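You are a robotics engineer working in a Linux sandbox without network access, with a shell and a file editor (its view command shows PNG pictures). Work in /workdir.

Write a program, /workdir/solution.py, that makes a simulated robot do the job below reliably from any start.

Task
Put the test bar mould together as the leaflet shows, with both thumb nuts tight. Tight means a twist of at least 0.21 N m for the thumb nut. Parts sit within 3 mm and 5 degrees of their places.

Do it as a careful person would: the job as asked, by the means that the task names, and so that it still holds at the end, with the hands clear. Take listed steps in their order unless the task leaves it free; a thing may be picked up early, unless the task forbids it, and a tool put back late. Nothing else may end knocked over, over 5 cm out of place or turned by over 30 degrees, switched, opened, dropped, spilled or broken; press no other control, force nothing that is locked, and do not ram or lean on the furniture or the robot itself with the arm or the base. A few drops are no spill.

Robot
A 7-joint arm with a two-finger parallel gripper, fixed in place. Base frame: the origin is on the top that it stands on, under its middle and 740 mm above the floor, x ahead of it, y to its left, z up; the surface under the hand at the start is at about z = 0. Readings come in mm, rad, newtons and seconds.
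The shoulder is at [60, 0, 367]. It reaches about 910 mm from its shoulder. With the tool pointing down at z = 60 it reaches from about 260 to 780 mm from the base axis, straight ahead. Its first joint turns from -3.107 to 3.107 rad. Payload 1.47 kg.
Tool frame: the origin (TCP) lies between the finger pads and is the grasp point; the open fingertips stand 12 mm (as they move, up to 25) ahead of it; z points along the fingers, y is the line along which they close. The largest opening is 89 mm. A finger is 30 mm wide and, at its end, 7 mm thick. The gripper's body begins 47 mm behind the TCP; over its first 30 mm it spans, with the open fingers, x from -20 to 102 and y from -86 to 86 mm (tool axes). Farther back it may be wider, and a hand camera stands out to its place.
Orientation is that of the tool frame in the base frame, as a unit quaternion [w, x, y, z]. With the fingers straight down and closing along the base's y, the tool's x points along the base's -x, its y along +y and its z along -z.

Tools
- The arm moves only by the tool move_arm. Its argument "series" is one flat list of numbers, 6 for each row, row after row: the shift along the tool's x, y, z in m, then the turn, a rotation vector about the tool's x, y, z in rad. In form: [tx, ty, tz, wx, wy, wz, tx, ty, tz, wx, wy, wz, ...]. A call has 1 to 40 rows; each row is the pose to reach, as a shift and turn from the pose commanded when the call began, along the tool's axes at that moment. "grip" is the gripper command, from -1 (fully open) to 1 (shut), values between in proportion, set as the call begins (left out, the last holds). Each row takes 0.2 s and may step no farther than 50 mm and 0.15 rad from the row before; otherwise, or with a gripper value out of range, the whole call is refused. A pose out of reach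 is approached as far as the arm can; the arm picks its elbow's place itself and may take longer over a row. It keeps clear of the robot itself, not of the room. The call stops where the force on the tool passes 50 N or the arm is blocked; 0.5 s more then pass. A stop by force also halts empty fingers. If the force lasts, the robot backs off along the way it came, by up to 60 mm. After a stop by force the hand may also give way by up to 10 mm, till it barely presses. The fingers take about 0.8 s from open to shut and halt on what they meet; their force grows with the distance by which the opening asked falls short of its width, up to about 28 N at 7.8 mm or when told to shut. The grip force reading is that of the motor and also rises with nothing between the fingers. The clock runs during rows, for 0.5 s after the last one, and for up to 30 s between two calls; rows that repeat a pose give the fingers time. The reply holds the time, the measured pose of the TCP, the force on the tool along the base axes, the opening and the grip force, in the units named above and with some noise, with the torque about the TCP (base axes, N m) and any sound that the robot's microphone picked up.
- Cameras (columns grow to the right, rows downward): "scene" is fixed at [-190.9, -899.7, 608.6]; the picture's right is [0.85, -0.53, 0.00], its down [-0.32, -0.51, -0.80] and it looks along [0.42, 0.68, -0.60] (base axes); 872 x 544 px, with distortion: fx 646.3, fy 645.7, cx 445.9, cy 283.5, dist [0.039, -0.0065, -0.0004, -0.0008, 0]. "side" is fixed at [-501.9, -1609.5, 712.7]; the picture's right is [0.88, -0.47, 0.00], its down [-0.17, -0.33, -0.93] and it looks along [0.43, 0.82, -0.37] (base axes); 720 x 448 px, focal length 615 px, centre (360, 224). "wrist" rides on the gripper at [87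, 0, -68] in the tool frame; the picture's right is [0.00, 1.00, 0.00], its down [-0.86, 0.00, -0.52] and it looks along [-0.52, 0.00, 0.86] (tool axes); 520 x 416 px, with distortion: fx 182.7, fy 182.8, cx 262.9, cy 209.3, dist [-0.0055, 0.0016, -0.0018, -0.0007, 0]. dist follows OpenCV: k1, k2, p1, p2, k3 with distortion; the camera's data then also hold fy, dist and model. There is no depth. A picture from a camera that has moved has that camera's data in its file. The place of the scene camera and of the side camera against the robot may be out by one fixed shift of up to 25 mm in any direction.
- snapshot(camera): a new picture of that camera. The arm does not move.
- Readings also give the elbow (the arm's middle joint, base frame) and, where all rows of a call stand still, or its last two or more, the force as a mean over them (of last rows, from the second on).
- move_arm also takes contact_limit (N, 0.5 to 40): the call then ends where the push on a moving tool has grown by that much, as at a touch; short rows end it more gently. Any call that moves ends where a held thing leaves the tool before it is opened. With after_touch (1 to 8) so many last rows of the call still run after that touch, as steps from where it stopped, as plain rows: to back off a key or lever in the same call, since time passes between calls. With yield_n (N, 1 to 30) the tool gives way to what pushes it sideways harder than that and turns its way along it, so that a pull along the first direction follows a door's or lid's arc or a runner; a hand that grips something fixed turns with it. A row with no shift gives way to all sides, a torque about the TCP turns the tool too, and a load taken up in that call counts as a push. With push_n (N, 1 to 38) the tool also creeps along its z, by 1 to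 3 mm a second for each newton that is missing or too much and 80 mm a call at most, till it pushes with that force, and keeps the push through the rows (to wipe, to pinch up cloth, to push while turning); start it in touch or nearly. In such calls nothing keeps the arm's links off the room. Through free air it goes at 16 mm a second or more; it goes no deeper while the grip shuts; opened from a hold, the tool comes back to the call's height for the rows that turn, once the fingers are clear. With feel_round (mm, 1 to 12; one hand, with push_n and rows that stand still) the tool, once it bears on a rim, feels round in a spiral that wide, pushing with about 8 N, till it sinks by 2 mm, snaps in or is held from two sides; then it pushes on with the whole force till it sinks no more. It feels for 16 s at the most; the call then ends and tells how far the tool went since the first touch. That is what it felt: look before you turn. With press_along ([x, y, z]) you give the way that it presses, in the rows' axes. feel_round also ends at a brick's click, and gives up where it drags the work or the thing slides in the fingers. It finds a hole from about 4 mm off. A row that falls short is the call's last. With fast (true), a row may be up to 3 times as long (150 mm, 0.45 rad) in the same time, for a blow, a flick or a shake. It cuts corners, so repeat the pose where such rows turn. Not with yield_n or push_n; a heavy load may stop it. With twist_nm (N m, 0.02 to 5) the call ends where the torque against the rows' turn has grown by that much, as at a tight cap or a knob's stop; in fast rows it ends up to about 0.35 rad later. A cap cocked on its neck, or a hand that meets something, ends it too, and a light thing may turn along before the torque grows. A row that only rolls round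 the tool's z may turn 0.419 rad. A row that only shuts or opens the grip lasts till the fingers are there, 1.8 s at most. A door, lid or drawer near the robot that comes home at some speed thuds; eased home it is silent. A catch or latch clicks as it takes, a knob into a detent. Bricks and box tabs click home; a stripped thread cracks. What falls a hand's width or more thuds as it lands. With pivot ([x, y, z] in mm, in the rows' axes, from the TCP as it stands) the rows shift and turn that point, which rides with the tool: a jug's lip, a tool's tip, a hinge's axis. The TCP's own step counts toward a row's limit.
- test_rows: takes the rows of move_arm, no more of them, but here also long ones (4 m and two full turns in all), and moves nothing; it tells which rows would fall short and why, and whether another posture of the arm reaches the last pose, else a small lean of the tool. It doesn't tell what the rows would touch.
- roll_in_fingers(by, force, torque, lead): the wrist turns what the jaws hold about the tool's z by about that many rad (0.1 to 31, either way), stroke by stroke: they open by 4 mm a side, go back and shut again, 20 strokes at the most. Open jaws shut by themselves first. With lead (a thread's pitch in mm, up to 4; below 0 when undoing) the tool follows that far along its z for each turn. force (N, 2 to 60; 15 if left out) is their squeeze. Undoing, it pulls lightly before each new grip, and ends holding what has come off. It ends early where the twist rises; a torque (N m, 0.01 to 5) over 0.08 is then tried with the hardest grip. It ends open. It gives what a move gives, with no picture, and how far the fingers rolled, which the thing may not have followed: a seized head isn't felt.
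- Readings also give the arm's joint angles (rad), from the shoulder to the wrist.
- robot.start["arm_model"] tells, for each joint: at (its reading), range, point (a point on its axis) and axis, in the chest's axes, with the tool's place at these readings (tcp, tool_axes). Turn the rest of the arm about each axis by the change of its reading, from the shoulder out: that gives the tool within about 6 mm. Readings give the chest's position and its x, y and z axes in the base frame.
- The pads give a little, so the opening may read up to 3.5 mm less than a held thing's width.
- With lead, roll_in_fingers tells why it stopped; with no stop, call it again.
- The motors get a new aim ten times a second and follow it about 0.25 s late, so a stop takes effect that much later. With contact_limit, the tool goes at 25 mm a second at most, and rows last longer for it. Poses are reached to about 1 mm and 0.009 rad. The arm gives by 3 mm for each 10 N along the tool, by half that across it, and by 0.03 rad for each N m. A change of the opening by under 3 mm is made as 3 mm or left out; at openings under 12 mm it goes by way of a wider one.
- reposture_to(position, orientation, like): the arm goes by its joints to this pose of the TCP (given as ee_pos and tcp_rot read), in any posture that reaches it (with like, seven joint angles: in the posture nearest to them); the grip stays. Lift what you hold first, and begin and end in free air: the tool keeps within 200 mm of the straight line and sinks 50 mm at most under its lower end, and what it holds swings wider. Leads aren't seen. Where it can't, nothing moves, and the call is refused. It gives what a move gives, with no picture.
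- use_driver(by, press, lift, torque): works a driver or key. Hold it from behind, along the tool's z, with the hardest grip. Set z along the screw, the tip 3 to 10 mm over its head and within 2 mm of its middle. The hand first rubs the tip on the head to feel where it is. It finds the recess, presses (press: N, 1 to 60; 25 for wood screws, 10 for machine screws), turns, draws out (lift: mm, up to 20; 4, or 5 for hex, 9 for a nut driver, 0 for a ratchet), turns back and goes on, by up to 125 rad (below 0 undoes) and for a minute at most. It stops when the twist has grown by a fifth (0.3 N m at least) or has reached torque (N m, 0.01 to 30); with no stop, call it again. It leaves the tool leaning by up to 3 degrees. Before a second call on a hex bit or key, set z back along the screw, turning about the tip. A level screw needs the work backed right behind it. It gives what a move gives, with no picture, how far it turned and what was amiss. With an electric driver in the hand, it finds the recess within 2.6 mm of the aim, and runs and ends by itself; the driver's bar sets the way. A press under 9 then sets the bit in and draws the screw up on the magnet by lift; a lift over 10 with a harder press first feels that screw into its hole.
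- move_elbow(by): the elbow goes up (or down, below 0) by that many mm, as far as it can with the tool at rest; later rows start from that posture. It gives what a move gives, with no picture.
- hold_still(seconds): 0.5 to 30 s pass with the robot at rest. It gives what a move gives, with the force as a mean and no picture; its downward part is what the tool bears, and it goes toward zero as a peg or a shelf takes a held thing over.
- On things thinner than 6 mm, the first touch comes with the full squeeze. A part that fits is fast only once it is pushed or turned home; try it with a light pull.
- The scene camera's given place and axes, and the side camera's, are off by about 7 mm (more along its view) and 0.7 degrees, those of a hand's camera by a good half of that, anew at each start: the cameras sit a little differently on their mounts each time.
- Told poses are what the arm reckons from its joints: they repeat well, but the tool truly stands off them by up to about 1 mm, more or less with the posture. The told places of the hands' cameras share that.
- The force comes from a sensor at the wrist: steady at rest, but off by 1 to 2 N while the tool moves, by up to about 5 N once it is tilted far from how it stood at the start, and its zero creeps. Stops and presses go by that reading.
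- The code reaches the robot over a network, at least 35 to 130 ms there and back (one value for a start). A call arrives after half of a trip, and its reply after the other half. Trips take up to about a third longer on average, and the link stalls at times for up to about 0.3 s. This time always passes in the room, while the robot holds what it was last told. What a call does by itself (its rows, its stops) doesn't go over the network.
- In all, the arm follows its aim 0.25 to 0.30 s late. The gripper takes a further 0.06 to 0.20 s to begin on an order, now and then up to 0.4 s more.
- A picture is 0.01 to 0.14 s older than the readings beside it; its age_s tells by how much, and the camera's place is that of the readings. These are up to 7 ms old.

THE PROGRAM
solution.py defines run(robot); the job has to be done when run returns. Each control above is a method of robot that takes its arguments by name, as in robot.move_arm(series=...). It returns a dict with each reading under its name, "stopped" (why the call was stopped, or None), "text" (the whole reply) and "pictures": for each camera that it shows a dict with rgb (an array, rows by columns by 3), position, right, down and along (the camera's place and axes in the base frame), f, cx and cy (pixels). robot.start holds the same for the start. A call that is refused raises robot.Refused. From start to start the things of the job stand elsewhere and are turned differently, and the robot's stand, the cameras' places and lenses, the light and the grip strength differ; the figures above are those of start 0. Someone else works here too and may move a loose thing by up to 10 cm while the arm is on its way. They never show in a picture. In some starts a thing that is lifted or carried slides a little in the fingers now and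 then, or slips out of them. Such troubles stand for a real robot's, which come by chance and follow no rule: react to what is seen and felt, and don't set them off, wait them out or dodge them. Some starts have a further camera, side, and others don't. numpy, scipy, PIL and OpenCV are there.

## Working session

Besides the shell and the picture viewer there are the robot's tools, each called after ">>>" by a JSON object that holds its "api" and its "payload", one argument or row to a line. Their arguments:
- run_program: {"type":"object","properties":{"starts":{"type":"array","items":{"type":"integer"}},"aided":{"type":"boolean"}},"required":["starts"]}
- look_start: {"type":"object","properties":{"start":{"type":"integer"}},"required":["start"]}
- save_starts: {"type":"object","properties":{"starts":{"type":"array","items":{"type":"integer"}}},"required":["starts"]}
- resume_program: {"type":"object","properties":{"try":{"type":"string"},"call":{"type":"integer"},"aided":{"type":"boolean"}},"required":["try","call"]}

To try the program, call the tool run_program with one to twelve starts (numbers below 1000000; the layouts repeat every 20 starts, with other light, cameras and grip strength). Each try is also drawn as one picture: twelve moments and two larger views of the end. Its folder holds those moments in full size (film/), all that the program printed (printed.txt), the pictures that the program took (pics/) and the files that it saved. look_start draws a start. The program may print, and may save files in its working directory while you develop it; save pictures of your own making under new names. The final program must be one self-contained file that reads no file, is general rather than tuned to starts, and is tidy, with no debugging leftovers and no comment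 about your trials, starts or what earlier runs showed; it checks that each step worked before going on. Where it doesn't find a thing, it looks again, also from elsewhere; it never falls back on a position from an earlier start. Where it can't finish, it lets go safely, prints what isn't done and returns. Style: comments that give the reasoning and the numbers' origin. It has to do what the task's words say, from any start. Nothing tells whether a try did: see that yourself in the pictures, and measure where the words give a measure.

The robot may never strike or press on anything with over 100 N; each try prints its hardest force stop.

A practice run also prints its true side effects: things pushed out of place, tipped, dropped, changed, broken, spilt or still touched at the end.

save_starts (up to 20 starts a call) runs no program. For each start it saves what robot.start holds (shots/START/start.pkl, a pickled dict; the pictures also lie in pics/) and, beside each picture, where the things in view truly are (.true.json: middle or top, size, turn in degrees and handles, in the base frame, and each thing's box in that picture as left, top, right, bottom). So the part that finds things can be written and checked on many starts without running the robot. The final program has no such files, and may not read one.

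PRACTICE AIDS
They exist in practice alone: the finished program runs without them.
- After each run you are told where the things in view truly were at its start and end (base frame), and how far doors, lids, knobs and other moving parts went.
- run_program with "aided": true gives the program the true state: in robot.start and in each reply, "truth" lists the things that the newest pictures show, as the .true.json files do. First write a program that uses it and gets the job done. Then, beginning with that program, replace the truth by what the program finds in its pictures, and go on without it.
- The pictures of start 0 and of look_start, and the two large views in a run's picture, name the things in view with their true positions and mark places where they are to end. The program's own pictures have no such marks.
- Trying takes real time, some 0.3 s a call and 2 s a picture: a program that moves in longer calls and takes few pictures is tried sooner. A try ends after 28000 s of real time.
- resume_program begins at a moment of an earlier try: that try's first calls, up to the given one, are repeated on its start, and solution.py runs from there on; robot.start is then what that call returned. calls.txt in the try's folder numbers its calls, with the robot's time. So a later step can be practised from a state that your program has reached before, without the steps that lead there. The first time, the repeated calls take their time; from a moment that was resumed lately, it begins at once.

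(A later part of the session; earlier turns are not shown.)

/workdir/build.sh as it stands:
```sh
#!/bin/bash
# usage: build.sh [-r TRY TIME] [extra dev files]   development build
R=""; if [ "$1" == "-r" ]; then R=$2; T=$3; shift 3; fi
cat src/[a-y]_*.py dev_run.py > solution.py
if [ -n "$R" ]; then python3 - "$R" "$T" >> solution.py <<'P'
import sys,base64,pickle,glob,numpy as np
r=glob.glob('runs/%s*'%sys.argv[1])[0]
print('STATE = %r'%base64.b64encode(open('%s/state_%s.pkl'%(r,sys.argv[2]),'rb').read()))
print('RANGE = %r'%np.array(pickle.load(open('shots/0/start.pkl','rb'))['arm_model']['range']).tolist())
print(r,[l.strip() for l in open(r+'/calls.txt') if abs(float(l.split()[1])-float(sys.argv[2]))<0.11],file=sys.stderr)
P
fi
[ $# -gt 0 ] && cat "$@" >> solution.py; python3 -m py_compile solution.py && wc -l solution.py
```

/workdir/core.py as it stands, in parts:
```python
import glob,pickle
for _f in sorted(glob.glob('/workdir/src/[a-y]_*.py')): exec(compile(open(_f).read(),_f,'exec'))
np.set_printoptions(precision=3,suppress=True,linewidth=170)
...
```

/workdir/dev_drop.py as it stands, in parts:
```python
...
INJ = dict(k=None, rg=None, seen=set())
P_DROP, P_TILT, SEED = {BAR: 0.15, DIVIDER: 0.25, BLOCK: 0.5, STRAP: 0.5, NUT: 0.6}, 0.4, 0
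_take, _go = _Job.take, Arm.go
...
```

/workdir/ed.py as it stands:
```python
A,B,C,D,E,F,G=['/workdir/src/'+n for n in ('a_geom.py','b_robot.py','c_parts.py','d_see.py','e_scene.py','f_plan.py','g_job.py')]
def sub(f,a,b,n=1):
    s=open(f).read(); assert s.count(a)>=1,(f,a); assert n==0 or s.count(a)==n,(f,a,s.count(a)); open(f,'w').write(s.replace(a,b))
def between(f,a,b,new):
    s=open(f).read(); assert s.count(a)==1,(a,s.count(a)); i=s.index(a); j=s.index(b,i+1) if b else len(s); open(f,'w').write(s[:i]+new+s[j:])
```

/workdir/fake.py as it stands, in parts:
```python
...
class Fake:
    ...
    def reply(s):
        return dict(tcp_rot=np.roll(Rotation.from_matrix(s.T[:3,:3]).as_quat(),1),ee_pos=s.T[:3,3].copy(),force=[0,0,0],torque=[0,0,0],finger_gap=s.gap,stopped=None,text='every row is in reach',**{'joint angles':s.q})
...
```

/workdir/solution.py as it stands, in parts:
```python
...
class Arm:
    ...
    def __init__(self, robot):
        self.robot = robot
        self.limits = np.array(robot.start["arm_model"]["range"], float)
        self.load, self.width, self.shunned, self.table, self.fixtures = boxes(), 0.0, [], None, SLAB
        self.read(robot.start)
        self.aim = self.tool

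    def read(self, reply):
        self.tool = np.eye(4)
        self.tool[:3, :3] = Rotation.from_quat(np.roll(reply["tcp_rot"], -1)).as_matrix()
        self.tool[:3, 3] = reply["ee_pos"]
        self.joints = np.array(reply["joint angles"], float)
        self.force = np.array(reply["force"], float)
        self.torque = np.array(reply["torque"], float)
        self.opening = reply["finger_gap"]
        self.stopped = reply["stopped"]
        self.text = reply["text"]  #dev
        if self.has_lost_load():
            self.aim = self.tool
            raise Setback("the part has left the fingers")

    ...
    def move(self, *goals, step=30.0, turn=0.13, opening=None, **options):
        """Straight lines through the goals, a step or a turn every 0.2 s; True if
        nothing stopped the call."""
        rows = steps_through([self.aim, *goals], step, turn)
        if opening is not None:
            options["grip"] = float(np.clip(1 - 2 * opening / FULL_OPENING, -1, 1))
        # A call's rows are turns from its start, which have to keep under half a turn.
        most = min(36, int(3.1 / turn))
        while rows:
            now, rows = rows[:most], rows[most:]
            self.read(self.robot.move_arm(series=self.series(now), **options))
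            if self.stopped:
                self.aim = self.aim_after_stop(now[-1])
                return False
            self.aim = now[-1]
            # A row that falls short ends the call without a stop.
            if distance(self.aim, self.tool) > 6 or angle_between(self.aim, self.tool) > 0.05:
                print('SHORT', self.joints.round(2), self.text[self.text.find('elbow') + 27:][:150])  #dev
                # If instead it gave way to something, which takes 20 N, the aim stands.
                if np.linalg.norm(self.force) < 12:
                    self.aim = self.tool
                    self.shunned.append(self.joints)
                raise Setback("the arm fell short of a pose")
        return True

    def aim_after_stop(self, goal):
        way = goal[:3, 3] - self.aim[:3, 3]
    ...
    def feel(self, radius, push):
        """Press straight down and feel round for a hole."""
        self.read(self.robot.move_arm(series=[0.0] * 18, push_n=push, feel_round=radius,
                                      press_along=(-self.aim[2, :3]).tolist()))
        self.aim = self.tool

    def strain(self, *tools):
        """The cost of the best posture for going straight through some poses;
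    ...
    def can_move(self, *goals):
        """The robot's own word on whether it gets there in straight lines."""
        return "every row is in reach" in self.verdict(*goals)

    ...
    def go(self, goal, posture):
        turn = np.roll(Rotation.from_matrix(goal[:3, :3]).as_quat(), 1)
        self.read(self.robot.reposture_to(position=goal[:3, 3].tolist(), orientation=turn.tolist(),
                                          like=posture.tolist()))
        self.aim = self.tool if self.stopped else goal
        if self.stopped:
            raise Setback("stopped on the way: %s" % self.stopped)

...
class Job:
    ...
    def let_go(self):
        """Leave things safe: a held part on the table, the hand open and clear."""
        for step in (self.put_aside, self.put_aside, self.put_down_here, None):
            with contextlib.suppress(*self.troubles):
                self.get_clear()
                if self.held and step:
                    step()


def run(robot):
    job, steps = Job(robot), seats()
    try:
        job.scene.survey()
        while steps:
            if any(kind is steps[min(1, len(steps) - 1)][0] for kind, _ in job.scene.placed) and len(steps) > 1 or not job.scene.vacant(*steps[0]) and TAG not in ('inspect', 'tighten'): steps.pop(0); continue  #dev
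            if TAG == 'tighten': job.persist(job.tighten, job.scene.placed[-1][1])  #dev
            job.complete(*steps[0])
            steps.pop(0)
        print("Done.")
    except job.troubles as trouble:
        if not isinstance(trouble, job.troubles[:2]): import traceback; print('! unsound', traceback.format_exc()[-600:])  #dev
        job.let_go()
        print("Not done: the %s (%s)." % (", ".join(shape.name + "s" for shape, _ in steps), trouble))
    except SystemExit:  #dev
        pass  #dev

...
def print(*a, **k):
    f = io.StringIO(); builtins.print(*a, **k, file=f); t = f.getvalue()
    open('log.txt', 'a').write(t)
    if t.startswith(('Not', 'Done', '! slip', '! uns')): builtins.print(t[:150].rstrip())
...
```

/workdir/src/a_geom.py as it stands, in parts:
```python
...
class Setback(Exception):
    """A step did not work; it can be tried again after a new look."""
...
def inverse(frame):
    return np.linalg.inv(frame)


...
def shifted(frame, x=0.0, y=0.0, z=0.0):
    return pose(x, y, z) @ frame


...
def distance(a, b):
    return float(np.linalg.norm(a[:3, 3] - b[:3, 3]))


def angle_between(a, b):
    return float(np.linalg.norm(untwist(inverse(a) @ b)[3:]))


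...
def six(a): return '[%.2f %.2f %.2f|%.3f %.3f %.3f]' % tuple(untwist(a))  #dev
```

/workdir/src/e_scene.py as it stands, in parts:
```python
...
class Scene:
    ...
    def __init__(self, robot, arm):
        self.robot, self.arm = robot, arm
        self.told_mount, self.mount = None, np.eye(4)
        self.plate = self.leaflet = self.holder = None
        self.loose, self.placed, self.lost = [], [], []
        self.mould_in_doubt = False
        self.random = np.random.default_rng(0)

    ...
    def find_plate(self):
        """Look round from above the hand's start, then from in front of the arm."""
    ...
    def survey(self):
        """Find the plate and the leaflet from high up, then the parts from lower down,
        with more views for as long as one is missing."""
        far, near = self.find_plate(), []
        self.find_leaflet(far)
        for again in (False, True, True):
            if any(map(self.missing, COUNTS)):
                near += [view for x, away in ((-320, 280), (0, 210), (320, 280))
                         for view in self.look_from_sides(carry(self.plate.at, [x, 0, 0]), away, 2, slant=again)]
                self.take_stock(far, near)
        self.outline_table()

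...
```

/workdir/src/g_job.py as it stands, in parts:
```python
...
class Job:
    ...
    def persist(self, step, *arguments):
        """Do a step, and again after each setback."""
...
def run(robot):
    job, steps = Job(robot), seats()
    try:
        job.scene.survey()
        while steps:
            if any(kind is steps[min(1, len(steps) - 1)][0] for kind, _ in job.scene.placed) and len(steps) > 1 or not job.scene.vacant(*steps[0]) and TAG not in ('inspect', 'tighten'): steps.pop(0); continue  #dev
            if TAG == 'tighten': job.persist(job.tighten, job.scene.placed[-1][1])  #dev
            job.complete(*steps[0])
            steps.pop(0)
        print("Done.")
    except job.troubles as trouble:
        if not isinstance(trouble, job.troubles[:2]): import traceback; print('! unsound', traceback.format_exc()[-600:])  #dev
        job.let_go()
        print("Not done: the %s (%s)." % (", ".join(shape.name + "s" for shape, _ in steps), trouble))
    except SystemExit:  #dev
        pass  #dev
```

```bash
cd /workdir && cat > p9.py <<'E'
from ed import *
between(B,'''            # A row that falls short ends the call without a stop.''','''        return True

    def aim_after_stop''','''            force = np.linalg.norm(self.force)
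            if self.adrift:
                self.aim, self.adrift = self.tool, opening is None
            # A row that falls short ends the call without a stop. A light load makes the tool lag a little.
            elif max(distance(self.aim, self.tool) / 6, angle_between(self.aim, self.tool) / 0.05) > 1 + min(force, 12) / 12:
                print('SHORT', self.joints.round(2), six(inverse(self.aim) @ self.tool), self.force)  #dev
                # If instead it gave way to something, which takes 20 N, the aim stands.
                if force < 16:
                    self.aim = self.tool
                    self.shunned.append(self.joints)
                raise Setback("the arm fell short of a pose")
''')
sub(B,'''                                      press_along=(-self.aim[2, :3]).tolist()))
        self.aim = self.tool
''','''                                      press_along=(-self.aim[2, :3]).tolist()))
        # The pose now commanded shows only once the fingers have let go.
        self.aim, self.adrift = self.tool, True
''')
sub(B,'''        self.aim = self.tool if self.stopped else goal
''','''        self.aim, self.adrift = self.tool if self.stopped else goal, False
''')
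sub(B,'''        self.read(robot.start)
        self.aim = self.tool
''','''        self.read(robot.start)
        self.aim, self.adrift = self.tool, False
''')
sub(B,"        self.text = reply[\"text\"]  #dev\n","")
sub(G,'''                if self.held and step:
                    step()
''','''                if self.held and step:
                    step()
        with contextlib.suppress(*self.troubles):
            high = shifted(self.arm.aim, z=60)
            if self.arm.can_move(high):
                self.arm.move(high)
''')
sub(G,'''        print("Done.")
''','''        print("Done: the mould is together and both thumb nuts are tight.")
''')
sub(G,'''        job.let_go()
        print("Not done''','''        print("Not done''')
sub(G,'''    except SystemExit:  #dev
        pass  #dev''','''    job.let_go()''')
E
python3 p9.py; cat > final.sh <<'E'
#!/bin/bash
# release build: the sources without their development lines
python3 - <<'P'
import glob,re
t=''.join(open(f).read() for f in sorted(glob.glob('/workdir/src/[a-y]_*.py')))
t=re.sub(r'(?s)#dev-begin.*?#dev-end\n','',t)
t='\n'.join(l for l in t.split('\n') if not l.rstrip().endswith('#dev'))
t=re.sub(r'\n{4,}','\n\n\n',t).rstrip()+'\n'
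t=re.sub(r'([^\n])\n\n(# -{20})',r'\1\n\n\n\2',t)
open('/workdir/%s'%__import__('os').environ.get('OUT','solution.py'),'w').write(t)
P
python3 -m py_compile ${OUT:-solution.py} && wc -l ${OUT:-solution.py}
E
chmod +x final.sh; OUT=rel.py ./final.sh; python3 -m pyflakes rel.py 2>&1 | head; awk 'length>120' rel.py | wc -l; sed -n 1,60p src/a_geom.py; grep -n "#dev" src/a_geom.py src/d_see.py
```

```text
2191 rel.py
python3.13: No module named pyflakes
33
"""Put the test bar mould together in the leaflet's order: end bars, dividers,
stop blocks, clamp straps, thumb nuts.

Every part is found in the hand camera's pictures by fitting its known edges.
Before a part goes in, it and the mould are measured in one picture, so the
errors of arm and camera cancel; it is then lowered under a force limit.
Lengths are in mm, angles in rad, poses are 4 x 4 matrices in the base frame.
"""
import collections
import contextlib
import copy
import functools
import heapq
import itertools
import math

import cv2
import numpy as np
from scipy.sparse import csr_matrix
from scipy.sparse.csgraph import dijkstra
from scipy.spatial import cKDTree
from scipy.spatial.distance import cdist
from scipy.spatial.transform import Rotation

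PI = math.pi


class Setback(Exception):
    """A step did not work; it can be tried again after a new look."""


# ------------------------------------------------------------------ geometry

def pose(x=0.0, y=0.0, z=0.0, yaw=0.0):
    c, s = math.cos(yaw), math.sin(yaw)
    return np.array([[c, -s, 0, x], [s, c, 0, y], [0, 0, 1, z], [0, 0, 0, 1.0]])


def twist(six):
    """The pose of a shift (first three) and a rotation vector (last three)."""
    out = np.eye(4)
    out[:3, :3] = Rotation.from_rotvec(six[3:]).as_matrix()
    out[:3, 3] = six[:3]
    return out


def tilted(pitch, roll=0.0):
    """A turn about x, then one about y, which takes the +x end down."""
    return twist([0, 0, 0, 0, pitch, 0]) @ twist([0, 0, 0, roll, 0, 0])


def untwist(frame):
    return np.r_[frame[:3, 3], Rotation.from_matrix(frame[:3, :3]).as_rotvec()]


def inverse(frame):
    return np.linalg.inv(frame)


def carry(frame, points):
src/a_geom.py:174:def show(a): return '(%.1f,%.1f,%.1f|%.1f)' % (*a[:3, 3], math.degrees(heading(a)))  #dev
src/a_geom.py:175:def six(a): return '[%.2f %.2f %.2f|%.3f %.3f %.3f]' % tuple(untwist(a))  #dev
```

```bash
cd /workdir && python3 - <<'E'
from ed import *
sub(E,'''        far, near = self.find_plate(), []
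''','''        self.plate = self.leaflet = self.holder = None
        self.loose = []
        far, near = self.find_plate(), []
''')
sub(G,"        job.scene.survey()\n","        job.persist(job.scene.survey)\n")
E
sed -i 's/NUT: 0.6}, 0.4, 0/NUT: 0.6}, 0.4, 1/' dev_drop.py; ./build.sh dev_drop.py
```

```text
2319 solution.py
```

>>> {"api": "run_program", "payload": {
  "starts": [61,62,64,66,67,70,74,77],
  "aided": true
}}

```text
start 61: the program ran to its end; ended at 2133 s after 1386 calls; force stops 2, the hardest at 50 N; side effects: none; picture: runs/049_start61/film.png
truly, at the start (base frame, mm): slotted end bar middle [186.0, 310.0, 11.0], turned -85.0 degrees; clamp strap middle [159.0, 467.0, 5.0], turned -90.0 degrees; slotted end bar middle [251.0, 387.0, 11.0], turned -96.0 degrees; clamp strap middle [172.0, 535.0, 5.0], turned -101.0 degrees; divider strip middle [233.0, -84.0, 23.0], turned -101.0 degrees; divider strip middle [265.0, -91.0, 23.0], turned -101.0 degrees; divider strip middle [296.0, -97.0, 23.0], turned -101.0 degrees; divider strip middle [328.0, -103.0, 23.0], turned -101.0 degrees; divider strip middle [359.0, -110.0, 23.0], turned -101.0 degrees; stop block middle [163.0, -212.0, 19.0], turned -99.0 degrees; stop block middle [139.0, -153.0, 19.0], turned -91.0 degrees; stop block middle [267.0, -203.0, 19.0], turned -54.0 degrees; thumb nut middle [84.0, -198.0, 9.0], turned -54.0 degrees; thumb nut middle [332.0, -281.0, 9.0], turned -67.0 degrees; divider holder middle [296.0, -97.0, 10.0], turned -101.0 degrees; leaflet middle [493.0, 218.0, 133.0], turned -99.0 degrees
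truly, at the end (base frame, mm): slotted end bar middle [255.0, 225.0, 29.0], turned 86.0 degrees; clamp strap middle [255.0, 225.0, 45.0], turned 85.0 degrees; slotted end bar middle [242.0, 70.0, 29.0], turned -94.0 degrees; clamp strap middle [242.0, 71.0, 45.0], turned -95.0 degrees; divider strip middle [300.0, 142.0, 29.0], turned 85.0 degrees; divider strip middle [274.0, 145.0, 29.0], turned 85.0 degrees; divider strip middle [248.0, 148.0, 29.0], turned 85.0 degrees; divider strip middle [222.0, 151.0, 29.0], turned 86.0 degrees; divider strip middle [196.0, 150.0, 29.0], turned 85.0 degrees; stop block middle [207.0, 111.0, 37.0], turned -94.0 degrees; stop block middle [235.0, 134.0, 37.0], turned -4.0 degrees; stop block middle [262.0, 157.0, 37.0], turned 86.0 degrees; thumb nut middle [254.0, 224.0, 59.0], turned 54.0 degrees; thumb nut middle [242.0, 71.0, 59.0], turned -107.0 degrees; mould base plate middle [248.0, 147.0, 33.0], turned -94.0 degrees; leaflet middle [493.0, 218.0, 133.0], turned -99.0 degrees
! slip? move_arm 144.2 [242. 227.  93.] [242. 227.  65.] 5.5 []
! slip? reposture_to 149.3 [262. 221.  77.] [266. 223. 108.] 0.0 []
! slip? reposture_to 785.9 [297. 339. 100.] [300. 345. 103.] 0.0 []
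! slip? reposture_to 1227.8 [293. 349. 107.] [294. 343. 103.] 0.0 []
! slip? reposture_to 1363.1 [300. 349. 134.] [307. 301. 138.] 0.0 []
Done: the mould is together and both thumb nuts are tight.

start 62: the program ran to its end; ended at 1737 s after 1137 calls; force stops 0; side effects: none; picture: runs/049_start62/film.png
truly, at the start (base frame, mm): slotted end bar middle [344.0, 231.0, 11.0], turned -87.0 degrees; clamp strap middle [352.0, 356.0, 5.0], turned -79.0 degrees; slotted end bar middle [171.0, 287.0, 11.0], turned -71.0 degrees; clamp strap middle [141.0, 416.0, 5.0], turned -82.0 degrees; divider strip middle [89.0, -215.0, 23.0], turned -68.0 degrees; divider strip middle [119.0, -203.0, 23.0], turned -68.0 degrees; divider strip middle [148.0, -191.0, 23.0], turned -68.0 degrees; divider strip middle [178.0, -179.0, 23.0], turned -68.0 degrees; divider strip middle [208.0, -168.0, 23.0], turned -68.0 degrees; stop block middle [134.0, -332.0, 19.0], turned -118.0 degrees; stop block middle [181.0, -322.0, 19.0], turned -92.0 degrees; stop block middle [356.0, -236.0, 19.0], turned -66.0 degrees; thumb nut middle [84.0, -352.0, 9.0], turned -97.0 degrees; thumb nut middle [369.0, -337.0, 9.0], turned -90.0 degrees; leaflet middle [587.0, 104.0, 133.0], turned -85.0 degrees; mould base plate middle [240.0, 50.0, 33.0], turned -90.0 degrees
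truly, at the end (base frame, mm): slotted end bar middle [240.0, -27.0, 29.0], turned -90.0 degrees; clamp strap middle [239.0, -27.0, 45.0], turned -90.0 degrees; slotted end bar middle [240.0, 128.0, 29.0], turned 90.0 degrees; clamp strap middle [239.0, 127.0, 45.0], turned -90.0 degrees; divider strip middle [214.0, 51.0, 29.0], turned -90.0 degrees; divider strip middle [292.0, 51.0, 29.0], turned 90.0 degrees; divider strip middle [240.0, 51.0, 29.0], turned 90.0 degrees; divider strip middle [266.0, 51.0, 29.0], turned 90.0 degrees; divider strip middle [188.0, 51.0, 29.0], turned 90.0 degrees; stop block middle [252.0, 60.0, 37.0], turned -90.0 degrees; stop block middle [201.0, 11.0, 37.0], turned 0.0 degrees; stop block middle [227.0, 35.0, 37.0], turned 180.0 degrees; thumb nut middle [84.0, -352.0, 9.0], turned -97.0 degrees; thumb nut middle [414.0, -106.0, 13.0], turned -34.0 degrees; mould base plate middle [240.0, 50.0, 33.0], turned -90.0 degrees; leaflet middle [587.0, 104.0, 133.0], turned -85.0 degrees
! slip? reposture_to 372.3 [301. 214. 129.] [324. 229. 125.] 0.0 []
! slip? move_arm 940.0 [305. -64. 153.] [305. -64. 154.] 32.5 ['heard: thud']
! slip? reposture_to 1302.9 [ 402. -191.  123.] [ 399. -142.  126.] 0.0 []
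Not done: the thumb nuts (it went wrong twelve times).

start 64: the program ran to its end; ended at 1553 s after 1016 calls; force stops 0; side effects: none; picture: runs/049_start64/film.png
truly, at the start (base frame, mm): slotted end bar middle [312.0, 6.0, 11.0], turned -101.0 degrees; clamp strap middle [214.0, 175.0, 5.0], turned -89.0 degrees; slotted end bar middle [241.0, 94.0, 11.0], turned -75.0 degrees; clamp strap middle [124.0, 260.0, 5.0], turned -104.0 degrees; divider strip middle [273.0, -381.0, 23.0], turned -85.0 degrees; divider strip middle [305.0, -378.0, 23.0], turned -85.0 degrees; divider strip middle [337.0, -376.0, 23.0], turned -85.0 degrees; divider strip middle [369.0, -373.0, 23.0], turned -85.0 degrees; divider strip middle [401.0, -370.0, 23.0], turned -85.0 degrees; stop block middle [153.0, -511.0, 19.0], turned -63.0 degrees; stop block middle [222.0, -522.0, 19.0], turned -99.0 degrees; stop block middle [203.0, -447.0, 19.0], turned -104.0 degrees; thumb nut middle [44.0, -527.0, 9.0], turned -123.0 degrees; thumb nut middle [331.0, -560.0, 9.0], turned -93.0 degrees; divider holder middle [337.0, -376.0, 10.0], turned -85.0 degrees; mould base plate middle [240.0, -150.0, 33.0], turned -90.0 degrees
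truly, at the end (base frame, mm): slotted end bar middle [240.0, -227.0, 29.0], turned -90.0 degrees; clamp strap middle [241.0, -227.0, 45.0], turned -90.0 degrees; slotted end bar middle [240.0, -72.0, 29.0], turned 90.0 degrees; clamp strap middle [241.0, -72.0, 45.0], turned -90.0 degrees; divider strip middle [187.0, -151.0, 29.0], turned -90.0 degrees; divider strip middle [214.0, -151.0, 29.0], turned -90.0 degrees; divider strip middle [266.0, -149.0, 29.0], turned -90.0 degrees; divider strip middle [240.0, -150.0, 29.0], turned -90.0 degrees; divider strip middle [292.0, -151.0, 29.0], turned 90.0 degrees; stop block middle [201.0, -190.0, 37.0], turned 90.0 degrees; stop block middle [226.0, -166.0, 37.0], turned -90.0 degrees; stop block middle [253.0, -140.0, 37.0], turned -90.0 degrees; thumb nut middle [240.0, -227.0, 59.0], turned 131.0 degrees; thumb nut middle [240.0, -73.0, 59.0], turned 124.0 degrees; mould base plate middle [240.0, -150.0, 33.0], turned -90.0 degrees; leaflet middle [561.0, -135.0, 133.0], turned -90.0 degrees
! slip? move_arm 786.2 [ 282. -316.  161.] [ 282. -317.  161.] 32.5 ['heard: thud']
! slip? move_arm 1135.1 [ 343. -354.  136.] [ 343. -354.  136.] 41.3 ['heard: thud']
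Done: the mould is together and both thumb nuts are tight.

start 66: the program ran to its end; ended at 1989 s after 1211 calls; force stops 0; side effects: none; picture: runs/049_start66/film.png
truly, at the start (base frame, mm): slotted end bar middle [202.0, -77.0, 11.0], turned -100.0 degrees; clamp strap middle [239.0, 72.0, 5.0], turned -95.0 degrees; slotted end bar middle [264.0, 11.0, 11.0], turned -89.0 degrees; clamp strap middle [271.0, 178.0, 5.0], turned -67.0 degrees; divider strip middle [85.0, -432.0, 23.0], turned -125.0 degrees; divider strip middle [111.0, -451.0, 23.0], turned -125.0 degrees; divider strip middle [137.0, -469.0, 23.0], turned -125.0 degrees; divider strip middle [164.0, -488.0, 23.0], turned -125.0 degrees; divider strip middle [190.0, -506.0, 23.0], turned -125.0 degrees; stop block middle [172.0, -601.0, 19.0], turned -67.0 degrees; stop block middle [354.0, -544.0, 19.0], turned -87.0 degrees; stop block middle [265.0, -477.0, 19.0], turned -102.0 degrees; thumb nut middle [193.0, -711.0, 9.0], turned -106.0 degrees; thumb nut middle [300.0, -550.0, 9.0], turned -108.0 degrees; leaflet middle [529.0, -119.0, 133.0], turned -94.0 degrees; mould base plate middle [240.0, -250.0, 33.0], turned -90.0 degrees
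truly, at the end (base frame, mm): slotted end bar middle [240.0, -172.0, 29.0], turned 90.0 degrees; clamp strap middle [240.0, -173.0, 45.0], turned -90.0 degrees; slotted end bar middle [240.0, -328.0, 29.0], turned -90.0 degrees; clamp strap middle [240.0, -327.0, 45.0], turned -90.0 degrees; divider strip middle [267.0, -251.0, 29.0], turned 90.0 degrees; divider strip middle [240.0, -251.0, 29.0], turned 90.0 degrees; divider strip middle [214.0, -251.0, 29.0], turned -90.0 degrees; divider strip middle [293.0, -251.0, 29.0], turned 90.0 degrees; divider strip middle [188.0, -251.0, 29.0], turned 90.0 degrees; stop block middle [201.0, -290.0, 37.0], turned 90.0 degrees; stop block middle [227.0, -265.0, 37.0], turned 180.0 degrees; stop block middle [253.0, -240.0, 37.0], turned 95.0 degrees; thumb nut middle [240.0, -173.0, 59.0], turned 153.0 degrees; thumb nut middle [240.0, -327.0, 59.0], turned -78.0 degrees; mould base plate middle [240.0, -250.0, 33.0], turned -90.0 degrees; leaflet middle [538.0, -120.0, 133.0], turned -96.0 degrees
! slip? move_arm 1039.4 [ 309. -396.  153.] [ 309. -396.  153.] 32.4 ['heard: thud']
! slip? move_arm 1639.4 [ 266. -572.  123.] [ 266. -572.  123.] 41.2 ['heard: thud']
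Done: the mould is together and both thumb nuts are tight.

start 67: the program ran to its end; ended at 2214 s after 1292 calls; force stops 0; side effects: none; picture: runs/049_start67/film.png
truly, at the start (base frame, mm): slotted end bar middle [201.0, 229.0, 11.0], turned -85.0 degrees; clamp strap middle [236.0, 371.0, 5.0], turned -82.0 degrees; slotted end bar middle [204.0, 306.0, 11.0], turned -86.0 degrees; clamp strap middle [165.0, 439.0, 5.0], turned -96.0 degrees; divider strip middle [247.0, -137.0, 23.0], turned -130.0 degrees; divider strip middle [272.0, -157.0, 23.0], turned -130.0 degrees; divider strip middle [296.0, -178.0, 23.0], turned -130.0 degrees; divider strip middle [321.0, -198.0, 23.0], turned -130.0 degrees; divider strip middle [345.0, -219.0, 23.0], turned -130.0 degrees; stop block middle [134.0, -262.0, 19.0], turned -124.0 degrees; stop block middle [121.0, -318.0, 19.0], turned -93.0 degrees; stop block middle [187.0, -319.0, 19.0], turned -94.0 degrees; thumb nut middle [107.0, -372.0, 9.0], turned -114.0 degrees; thumb nut middle [224.0, -405.0, 9.0], turned -64.0 degrees; leaflet middle [514.0, -75.0, 133.0], turned -91.0 degrees; mould base plate middle [240.0, 50.0, 33.0], turned -90.0 degrees
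truly, at the end (base frame, mm): slotted end bar middle [240.0, -28.0, 29.0], turned -90.0 degrees; clamp strap middle [239.0, -26.0, 45.0], turned -90.0 degrees; slotted end bar middle [240.0, 128.0, 29.0], turned 90.0 degrees; clamp strap middle [239.0, 127.0, 45.0], turned -90.0 degrees; divider strip middle [291.0, 50.0, 29.0], turned -90.0 degrees; divider strip middle [266.0, 51.0, 29.0], turned -90.0 degrees; divider strip middle [240.0, 50.0, 29.0], turned 90.0 degrees; divider strip middle [214.0, 49.0, 29.0], turned -90.0 degrees; divider strip middle [188.0, 51.0, 29.0], turned 90.0 degrees; stop block middle [254.0, 60.0, 37.0], turned 90.0 degrees; stop block middle [201.0, 10.0, 37.0], turned 0.0 degrees; stop block middle [228.0, 35.0, 37.0], turned 0.0 degrees; thumb nut middle [240.0, 127.0, 59.0], turned -25.0 degrees; thumb nut middle [240.0, -27.0, 59.0], turned -123.0 degrees; mould base plate middle [240.0, 50.0, 33.0], turned -90.0 degrees; leaflet middle [515.0, -75.0, 133.0], turned -91.0 degrees
! slip? reposture_to 262.7 [333. 207. 130.] [349. 212. 135.] 0.0 []
! slip? move_arm 1419.7 [ 132. -267.   56.] [ 131. -267.  140.] 0.0 []
! slip? move_arm 1590.3 [302. 240. 119.] [302. 240. 118.] 48.5 ['heard: thud']
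Done: the mould is together and both thumb nuts are tight.

start 70: the program ran to its end; ended at 2187 s after 1406 calls; force stops 0; side effects: none; picture: runs/049_start70/film.png
truly, at the start (base frame, mm): slotted end bar middle [236.0, -39.0, 11.0], turned -89.0 degrees; clamp strap middle [272.0, 123.0, 5.0], turned -88.0 degrees; slotted end bar middle [193.0, 55.0, 11.0], turned -85.0 degrees; clamp strap middle [323.0, 222.0, 5.0], turned -107.0 degrees; divider strip middle [148.0, -413.0, 23.0], turned -95.0 degrees; divider strip middle [180.0, -415.0, 23.0], turned -95.0 degrees; divider strip middle [212.0, -418.0, 23.0], turned -95.0 degrees; divider strip middle [244.0, -421.0, 23.0], turned -95.0 degrees; divider strip middle [276.0, -423.0, 23.0], turned -95.0 degrees; stop block middle [178.0, -534.0, 19.0], turned -132.0 degrees; stop block middle [203.0, -579.0, 19.0], turned -92.0 degrees; stop block middle [355.0, -533.0, 19.0], turned -47.0 degrees; thumb nut middle [54.0, -580.0, 9.0], turned -117.0 degrees; thumb nut middle [157.0, -626.0, 9.0], turned -59.0 degrees; leaflet middle [475.0, -280.0, 133.0], turned -84.0 degrees; mould base plate middle [240.0, -200.0, 33.0], turned -90.0 degrees
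truly, at the end (base frame, mm): slotted end bar middle [241.0, -122.0, 29.0], turned 90.0 degrees; clamp strap middle [239.0, -123.0, 45.0], turned -90.0 degrees; slotted end bar middle [241.0, -278.0, 29.0], turned -90.0 degrees; clamp strap middle [240.0, -277.0, 45.0], turned 90.0 degrees; divider strip middle [188.0, -199.0, 29.0], turned -90.0 degrees; divider strip middle [214.0, -199.0, 29.0], turned -90.0 degrees; divider strip middle [240.0, -199.0, 29.0], turned -90.0 degrees; divider strip middle [267.0, -200.0, 29.0], turned 90.0 degrees; divider strip middle [293.0, -201.0, 29.0], turned 90.0 degrees; stop block middle [253.0, -190.0, 37.0], turned 0.0 degrees; stop block middle [202.0, -239.0, 37.0], turned 90.0 degrees; stop block middle [227.0, -216.0, 37.0], turned 180.0 degrees; thumb nut middle [240.0, -123.0, 59.0], turned -87.0 degrees; thumb nut middle [240.0, -277.0, 59.0], turned -130.0 degrees; mould base plate middle [240.0, -200.0, 33.0], turned -90.0 degrees; divider holder middle [212.0, -418.0, 10.0], turned -95.0 degrees
! slip? reposture_to 840.2 [ 202. -580.  139.] [ 223. -535.  150.] 0.0 ['heard: thud']
! slip? reposture_to 880.7 [ 222. -544.  139.] [ 234. -514.  146.] 0.0 []
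! slip? reposture_to 1075.8 [ 272. -548.  110.] [ 268. -554.  111.] 0.0 []
Done: the mould is together and both thumb nuts are tight.

start 74: the program ran to its end; ended at 2659 s after 1571 calls; force stops 0; side effects: none; picture: runs/049_start74/film.png
truly, at the start (base frame, mm): slotted end bar middle [212.0, 110.0, 11.0], turned -85.0 degrees; clamp strap middle [107.0, 272.0, 5.0], turned -91.0 degrees; slotted end bar middle [334.0, 211.0, 11.0], turned -87.0 degrees; clamp strap middle [279.0, 382.0, 5.0], turned -71.0 degrees; divider strip middle [97.0, -271.0, 23.0], turned -107.0 degrees; divider strip middle [128.0, -280.0, 23.0], turned -107.0 degrees; divider strip middle [158.0, -289.0, 23.0], turned -107.0 degrees; divider strip middle [189.0, -299.0, 23.0], turned -107.0 degrees; divider strip middle [220.0, -308.0, 23.0], turned -107.0 degrees; stop block middle [258.0, -451.0, 19.0], turned -131.0 degrees; stop block middle [286.0, -330.0, 19.0], turned -93.0 degrees; stop block middle [301.0, -440.0, 19.0], turned -67.0 degrees; thumb nut middle [173.0, -459.0, 9.0], turned -99.0 degrees; thumb nut middle [348.0, -448.0, 9.0], turned -67.0 degrees; leaflet middle [471.0, -172.0, 133.0], turned -94.0 degrees; mould base plate middle [240.0, -50.0, 33.0], turned -90.0 degrees
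truly, at the end (base frame, mm): slotted end bar middle [241.0, 27.0, 29.0], turned 90.0 degrees; clamp strap middle [107.0, 272.0, 5.0], turned -91.0 degrees; slotted end bar middle [240.0, -128.0, 29.0], turned -90.0 degrees; clamp strap middle [279.0, 382.0, 5.0], turned -71.0 degrees; divider strip middle [214.0, -51.0, 29.0], turned -90.0 degrees; divider strip middle [240.0, -51.0, 29.0], turned -90.0 degrees; divider strip middle [292.0, -50.0, 29.0], turned -90.0 degrees; divider strip middle [266.0, -51.0, 29.0], turned -90.0 degrees; divider strip middle [188.0, -51.0, 29.0], turned -90.0 degrees; stop block middle [387.0, 52.0, 21.0], turned -28.0 degrees; stop block middle [202.0, -90.0, 37.0], turned 90.0 degrees; stop block middle [227.0, -65.0, 37.0], turned -91.0 degrees; thumb nut middle [173.0, -459.0, 9.0], turned -99.0 degrees; thumb nut middle [348.0, -448.0, 9.0], turned -67.0 degrees; leaflet middle [471.0, -172.0, 133.0], turned -94.0 degrees; mould base plate middle [240.0, -50.0, 33.0], turned -90.0 degrees
Not done: the stop blocks, clamp straps, thumb nuts (it went wrong twelve times).

start 77: the program ran to its end; ended at 1576 s after 1004 calls; force stops 0; side effects: none; picture: runs/049_start77/film.png
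truly, at the start (base frame, mm): slotted end bar middle [241.0, 296.0, 11.0], turned -97.0 degrees; clamp strap middle [239.0, 465.0, 5.0], turned -97.0 degrees; slotted end bar middle [235.0, 386.0, 11.0], turned -101.0 degrees; clamp strap middle [110.0, 551.0, 5.0], turned -80.0 degrees; divider strip middle [175.0, -78.0, 23.0], turned -72.0 degrees; divider strip middle [206.0, -68.0, 23.0], turned -72.0 degrees; divider strip middle [236.0, -58.0, 23.0], turned -72.0 degrees; divider strip middle [266.0, -48.0, 23.0], turned -72.0 degrees; divider strip middle [297.0, -38.0, 23.0], turned -72.0 degrees; stop block middle [83.0, -157.0, 19.0], turned -128.0 degrees; stop block middle [241.0, -202.0, 19.0], turned -91.0 degrees; stop block middle [287.0, -175.0, 19.0], turned -93.0 degrees; thumb nut middle [74.0, -269.0, 9.0], turned -125.0 degrees; thumb nut middle [259.0, -248.0, 9.0], turned -91.0 degrees; leaflet middle [495.0, 130.0, 133.0], turned -81.0 degrees; divider holder middle [236.0, -58.0, 10.0], turned -72.0 degrees
truly, at the end (base frame, mm): slotted end bar middle [240.0, 228.0, 29.0], turned 90.0 degrees; clamp strap middle [240.0, 228.0, 45.0], turned 90.0 degrees; slotted end bar middle [239.0, 72.0, 29.0], turned -90.0 degrees; clamp strap middle [240.0, 74.0, 45.0], turned 90.0 degrees; divider strip middle [291.0, 151.0, 29.0], turned 90.0 degrees; divider strip middle [266.0, 151.0, 29.0], turned 90.0 degrees; divider strip middle [240.0, 149.0, 29.0], turned 90.0 degrees; divider strip middle [214.0, 151.0, 29.0], turned 90.0 degrees; divider strip middle [188.0, 150.0, 29.0], turned 90.0 degrees; stop block middle [254.0, 160.0, 37.0], turned 180.0 degrees; stop block middle [201.0, 110.0, 37.0], turned 0.0 degrees; stop block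 middle [227.0, 135.0, 37.0], turned -90.0 degrees; thumb nut middle [240.0, 227.0, 59.0], turned 23.0 degrees; thumb nut middle [240.0, 73.0, 59.0], turned -18.0 degrees; mould base plate middle [240.0, 150.0, 33.0], turned -90.0 degrees; leaflet middle [496.0, 130.0, 133.0], turned -81.0 degrees
! slip? move_arm 130.2 [224. 298.  31.] [224. 298.  87.] 0.0 []
! slip? move_arm 706.4 [ 227. -130.  145.] [ 227. -130.  145.] 32.5 ['heard: thud']
! slip? reposture_to 841.9 [ 355. -174.  139.] [ 365. -146.  139.] 0.0 ['heard: thud']
! slip? move_arm 1311.3 [ 222. -216.  121.] [ 222. -217.  121.] 41.1 ['heard: thud']
Done: the mould is together and both thumb nuts are tight.
```

```bash
cd /workdir && ls && wc -l src/*.py && cat build.sh final.sh lg.sh
```

```text
__pycache__
ba0.npy
ba0.py
ba1.py
ba2.py
bak
base1.py
build.sh
cam.py
core.py
dev_drop.py
dev_run.py
dev_slot.py
dev_stand.py
dev_survey.py
dev_x.py
ed.py
fake.py
final.sh
kin.py
lg.sh
lib0.py
mont.py
o1.txt
o2.txt
p1.py
p2.py
p3.py
p4.py
p5.py
p6.py
p7.py
p8.py
p9.py
pics
pidx.py
rel.py
runs
shots
solution.py
src
start0
t1.pkl
t1.py
t10.py
t11.py
t12.py
t13.py
t14.py
t15.py
t16.py
t17.py
t18.py
t19.py
t2.py
t20.py
t21.py
t22.py
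t23.py
t24.py
t25.py
t26.py
t27.py
t28.py
t29.py
t3.py
t30.py
t31.py
t32.py
t33.py
t4.py
t40.py
t41.py
t42.py
t43.py
t44.py
t45.py
t46.py
t47.py
t48.py
t49.py
t5.py
t50.py
t51.py
t52.py
t53.py
t6.py
t7.py
t8.py
t9.py
tab.py
v
   175 src/a_geom.py
   406 src/b_robot.py
   220 src/c_parts.py
   364 src/d_see.py
   406 src/e_scene.py
   198 src/f_plan.py
   465 src/g_job.py
  2234 total
#!/bin/bash
# usage: build.sh [-r TRY TIME] [extra dev files]   development build
R=""; if [ "$1" == "-r" ]; then R=$2; T=$3; shift 3; fi
cat src/[a-y]_*.py dev_run.py > solution.py
if [ -n "$R" ]; then python3 - "$R" "$T" >> solution.py <<'P'
import sys,base64,pickle,glob,numpy as np
r=glob.glob('runs/%s*'%sys.argv[1])[0]
print('STATE = %r'%base64.b64encode(open('%s/state_%s.pkl'%(r,sys.argv[2]),'rb').read()))
print('RANGE = %r'%np.array(pickle.load(open('shots/0/start.pkl','rb'))['arm_model']['range']).tolist())
print(r,[l.strip() for l in open(r+'/calls.txt') if abs(float(l.split()[1])-float(sys.argv[2]))<0.11],file=sys.stderr)
P
fi
[ $# -gt 0 ] && cat "$@" >> solution.py; python3 -m py_compile solution.py && wc -l solution.py
#!/bin/bash
# release build: the sources without their development lines
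python3 - <<'P'
import glob,re
t=''.join(open(f).read() for f in sorted(glob.glob('/workdir/src/[a-y]_*.py')))
t=re.sub(r'(?s)#dev-begin.*?#dev-end\n','',t)
t='\n'.join(l for l in t.split('\n') if not l.rstrip().endswith('#dev'))
t=re.sub(r'\n{4,}','\n\n\n',t).rstrip()+'\n'
t=re.sub(r'([^\n])\n\n(# -{20})',r'\1\n\n\n\2',t)
open('/workdir/%s'%__import__('os').environ.get('OUT','solution.py'),'w').write(t)
P
python3 -m py_compile ${OUT:-solution.py} && wc -l ${OUT:-solution.py}
#!/bin/bash
# condensed log: lg.sh RUN [from-time]
awk -v T=${2:-0} '/^== /{t=substr($NF~/^@/?$NF:$(NF-1),2)+0; if(t>=T) on=1} on' runs/$1/log.txt | grep -v "^OFF\|^== rec\|^spot\|^confirm \(0.[89]\|1\)\|^trip\|^plate\|^hand\|^REF\|^grip 2[67]\|^sits.* \(0.[789].\|1.00\)$" | sed 's/Trying again/TA/; s/0\.000/0/g; s/-0\.00 /0 /g; s/0\.00 /0 /g' | cut -c1-${W:-190}
```

```bash
cd /workdir && W=190 ./lg.sh 049_start62 1280 | sed 's/AIM[^|]*|//' | head -90
```

```text
== thumb nut @1283.3 
plan 2.8 thumb nut (368.0,-338.1,-0.0|-40.0) [3.28 0 -34.14|0 -0.300 0] (77.0,0.0,56.0|90.0) 0
grip 28.0 [-0.4  0.   0.4] [-0.13 -0.43 0.88|-0.005 0 0.001]
! slip? reposture_to 1302.9 [ 402. -191.  123.] [ 399. -142.  126.] 0.0 []
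TA: the part has left the fingers
== setback @1302.9 
! dropped thumb nut [ 397. -140.   92.]
recognise thumb nut [ 397. -140.] 3 [('26', 'its rim', '0.82', '[413.05 -106.11 -1.07|0 -0 0.957]')]
  true [([414, -106, 13], -34, 90)] found [ 411. -109.   14.]
plan 1.2 thumb nut on its rim (413.1,-106.1,0.0|54.8) [-21.49 0 -27.53|0 1.000 0] (288.9,152.0,9.0|-92.7) 0
confirm 0.49 56 [-0.76 -0.08 -0.00|0 -0 -0.019] 1
lost thumb nut on its rim (413.1,-106.1,0.0|54.8) 0.49 56
TA: a part is no longer where it was
== setback @1334.1 
recognise thumb nut [ 413. -106.] 3 [('28', 'its rim', '0.80', '[413.22 -106.50 -0.61|0 -0 0.984]')]
  true [([414, -106, 13], -34, 90)] found [ 412. -109.   14.]
plan 1.1 thumb nut on its rim (413.2,-106.5,0.0|56.4) [-21.49 0 -27.53|0 1.000 0] (288.9,152.0,9.0|-92.7) 0
confirm 0.39 56 [-0.20 1.17 -0.00|-0 -0 -0.002] 1
lost thumb nut on its rim (413.2,-106.5,0.0|56.4) 0.39 56
TA: a part is no longer where it was
== setback @1378.4 
recognise thumb nut [ 413. -106.] 3 [('41', 'its rim', '0.86', '[412.91 -106.50 -0.71|0 -0 0.990]')]
  true [([414, -106, 13], -34, 90)] found [ 411. -109.   14.]
plan 1.1 thumb nut on its rim (412.9,-106.5,0.0|56.7) [-21.49 0 -27.53|0 1.000 0] (288.9,152.0,9.0|-92.7) 0
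confirm 0.41 56 [0.73 0.05 -0.00|-0 -0 0.006] 1
lost thumb nut on its rim (412.9,-106.5,0.0|56.7) 0.41 56
TA: a part is no longer where it was
== setback @1415.9 
recognise thumb nut [ 413. -107.] 3 [('21', 'its rim', '0.77', '[413.02 -106.34 -0.39|0 -0 0.952]')]
  true [([414, -106, 13], -34, 90)] found [ 411. -109.   14.]
plan 1.2 thumb nut on its rim (413.0,-106.3,0.0|54.5) [-21.49 0 -27.53|0 1.000 0] (288.9,152.0,9.0|-92.7) 0
confirm 0.54 56 [-0.37 0.54 -0.00|-0 -0 0.007] 1
lost thumb nut on its rim (413.0,-106.3,0.0|54.5) 0.54 56
TA: a part is no longer where it was
== setback @1461.9 
recognise thumb nut [ 413. -106.] 3 [('33', 'its rim', '0.83', '[412.91 -106.19 -0.37|0 -0 0.976]')]
  true [([414, -106, 13], -34, 90)] found [ 411. -109.   14.]
plan 1.2 thumb nut on its rim (412.9,-106.2,0.0|55.9) [-21.49 0 -27.53|0 1.000 0] (288.9,152.0,9.0|-92.7) 0
confirm 0.50 56 [-0.38 0.57 -0.00|-0 -0 -0.009] 1
lost thumb nut on its rim (412.9,-106.2,0.0|55.9) 0.50 56
TA: a part is no longer where it was
== setback @1500.6 
recognise thumb nut [ 413. -106.] 3 [('34', 'its rim', '0.84', '[412.90 -106.33 -0.58|0 -0 0.971]')]
  true [([414, -106, 13], -34, 90)] found [ 411. -109.   14.]
plan 1.2 thumb nut on its rim (412.9,-106.3,0.0|55.7) [-21.49 0 -27.53|0 1.000 0] (288.9,152.0,9.0|-92.7) 0
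confirm 0.47 56 [-0.28 0.74 -0.00|-0 -0 -0.016] 1
lost thumb nut on its rim (412.9,-106.3,0.0|55.7) 0.47 56
TA: a part is no longer where it was
== setback @1541.1 
recognise thumb nut [ 413. -106.] 3 [('49', 'its rim', '0.91', '[413.21 -106.36 -0.54|0 -0 0.971]')]
  true [([414, -106, 13], -34, 90)] found [ 412. -109.   14.]
plan 1.2 thumb nut on its rim (413.2,-106.4,0.0|55.7) [-21.49 0 -27.53|0 1.000 0] (288.9,152.0,9.0|-92.7) 0
confirm 0.44 56 [0.37 0.35 -0.00|-0 -0 0.027] 1
lost thumb nut on its rim (413.2,-106.4,0.0|55.7) 0.44 56
TA: a part is no longer where it was
== setback @1581.1 
recognise thumb nut [ 413. -106.] 3 [('41', 'its rim', '0.87', '[412.83 -106.54 -0.35|0 -0 0.967]')]
  true [([414, -106, 13], -34, 90)] found [ 411. -109.   14.]
plan 1.2 thumb nut on its rim (412.8,-106.5,0.0|55.4) [-21.49 0 -27.53|0 1.000 0] (288.9,152.0,9.0|-92.7) 0
confirm 0.49 56 [-0.47 1.46 -0.00|-0 -0 -0.016] 1
lost thumb nut on its rim (412.8,-106.5,0.0|55.4) 0.49 56
TA: a part is no longer where it was
== setback @1621.0 
recognise thumb nut [ 413. -107.] 3 [('42', 'its rim', '0.87', '[412.98 -106.53 -0.94|0 -0 0.994]')]
  true [([414, -106, 13], -34, 90)] found [ 411. -109.   14.]
plan 1.1 thumb nut on its rim (413.0,-106.5,0.0|57.0) [-21.49 0 -27.53|0 1.000 0] (288.9,152.0,9.0|-92.7) 0
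confirm 0.47 56 [-0.03 0.22 -0.00|-0 -0 -0.030] 1
lost thumb nut on its rim (413.0,-106.5,0.0|57.0) 0.47 56
TA: a part is no longer where it was
== setback @1657.4 
recognise thumb nut [ 413. -107.] 3 [('37', 'its rim', '0.86', '[412.90 -106.46 -0.72|0 -0 0.972]')]
  true [([414, -106, 13], -34, 90)] found [ 411. -109.   14.]
plan 1.2 thumb nut on its rim (412.9,-106.5,0.0|55.7) [-21.49 0 -27.53|0 1.000 0] (288.9,152.0,9.0|-92.7) 0
confirm 0.44 56 [0.28 0.09 -0.00|0 -0 -0.004] 1
lost thumb nut on its rim (412.9,-106.5,0.0|55.7) 0.44 56
TA: a part is no longer where it was
== setback @1692.5 
recognise thumb nut [ 413. -106.] 3 [('38', 'its rim', '0.86', '[412.84 -106.04 -0.83|0 -0 0.983]')]
  true [([414, -106, 13], -34, 90)] found [ 411. -109.   14.]
plan 1.1 thumb nut on its rim (412.8,-106.0,0.0|56.3) [-21.49 0 -27.53|0 1.000 0] (288.9,152.0,9.0|-92.7) 0
confirm 0.48 56 [-0.51 0.60 -0.00|-0 -0 -0.020] 1
lost thumb nut on its rim (412.8,-106.0,0.0|56.3) 0.48 56
TA: a part is no longer where it was
== setback @1735.3 
Not done: the thumb nuts (it went wrong twelve times).
```

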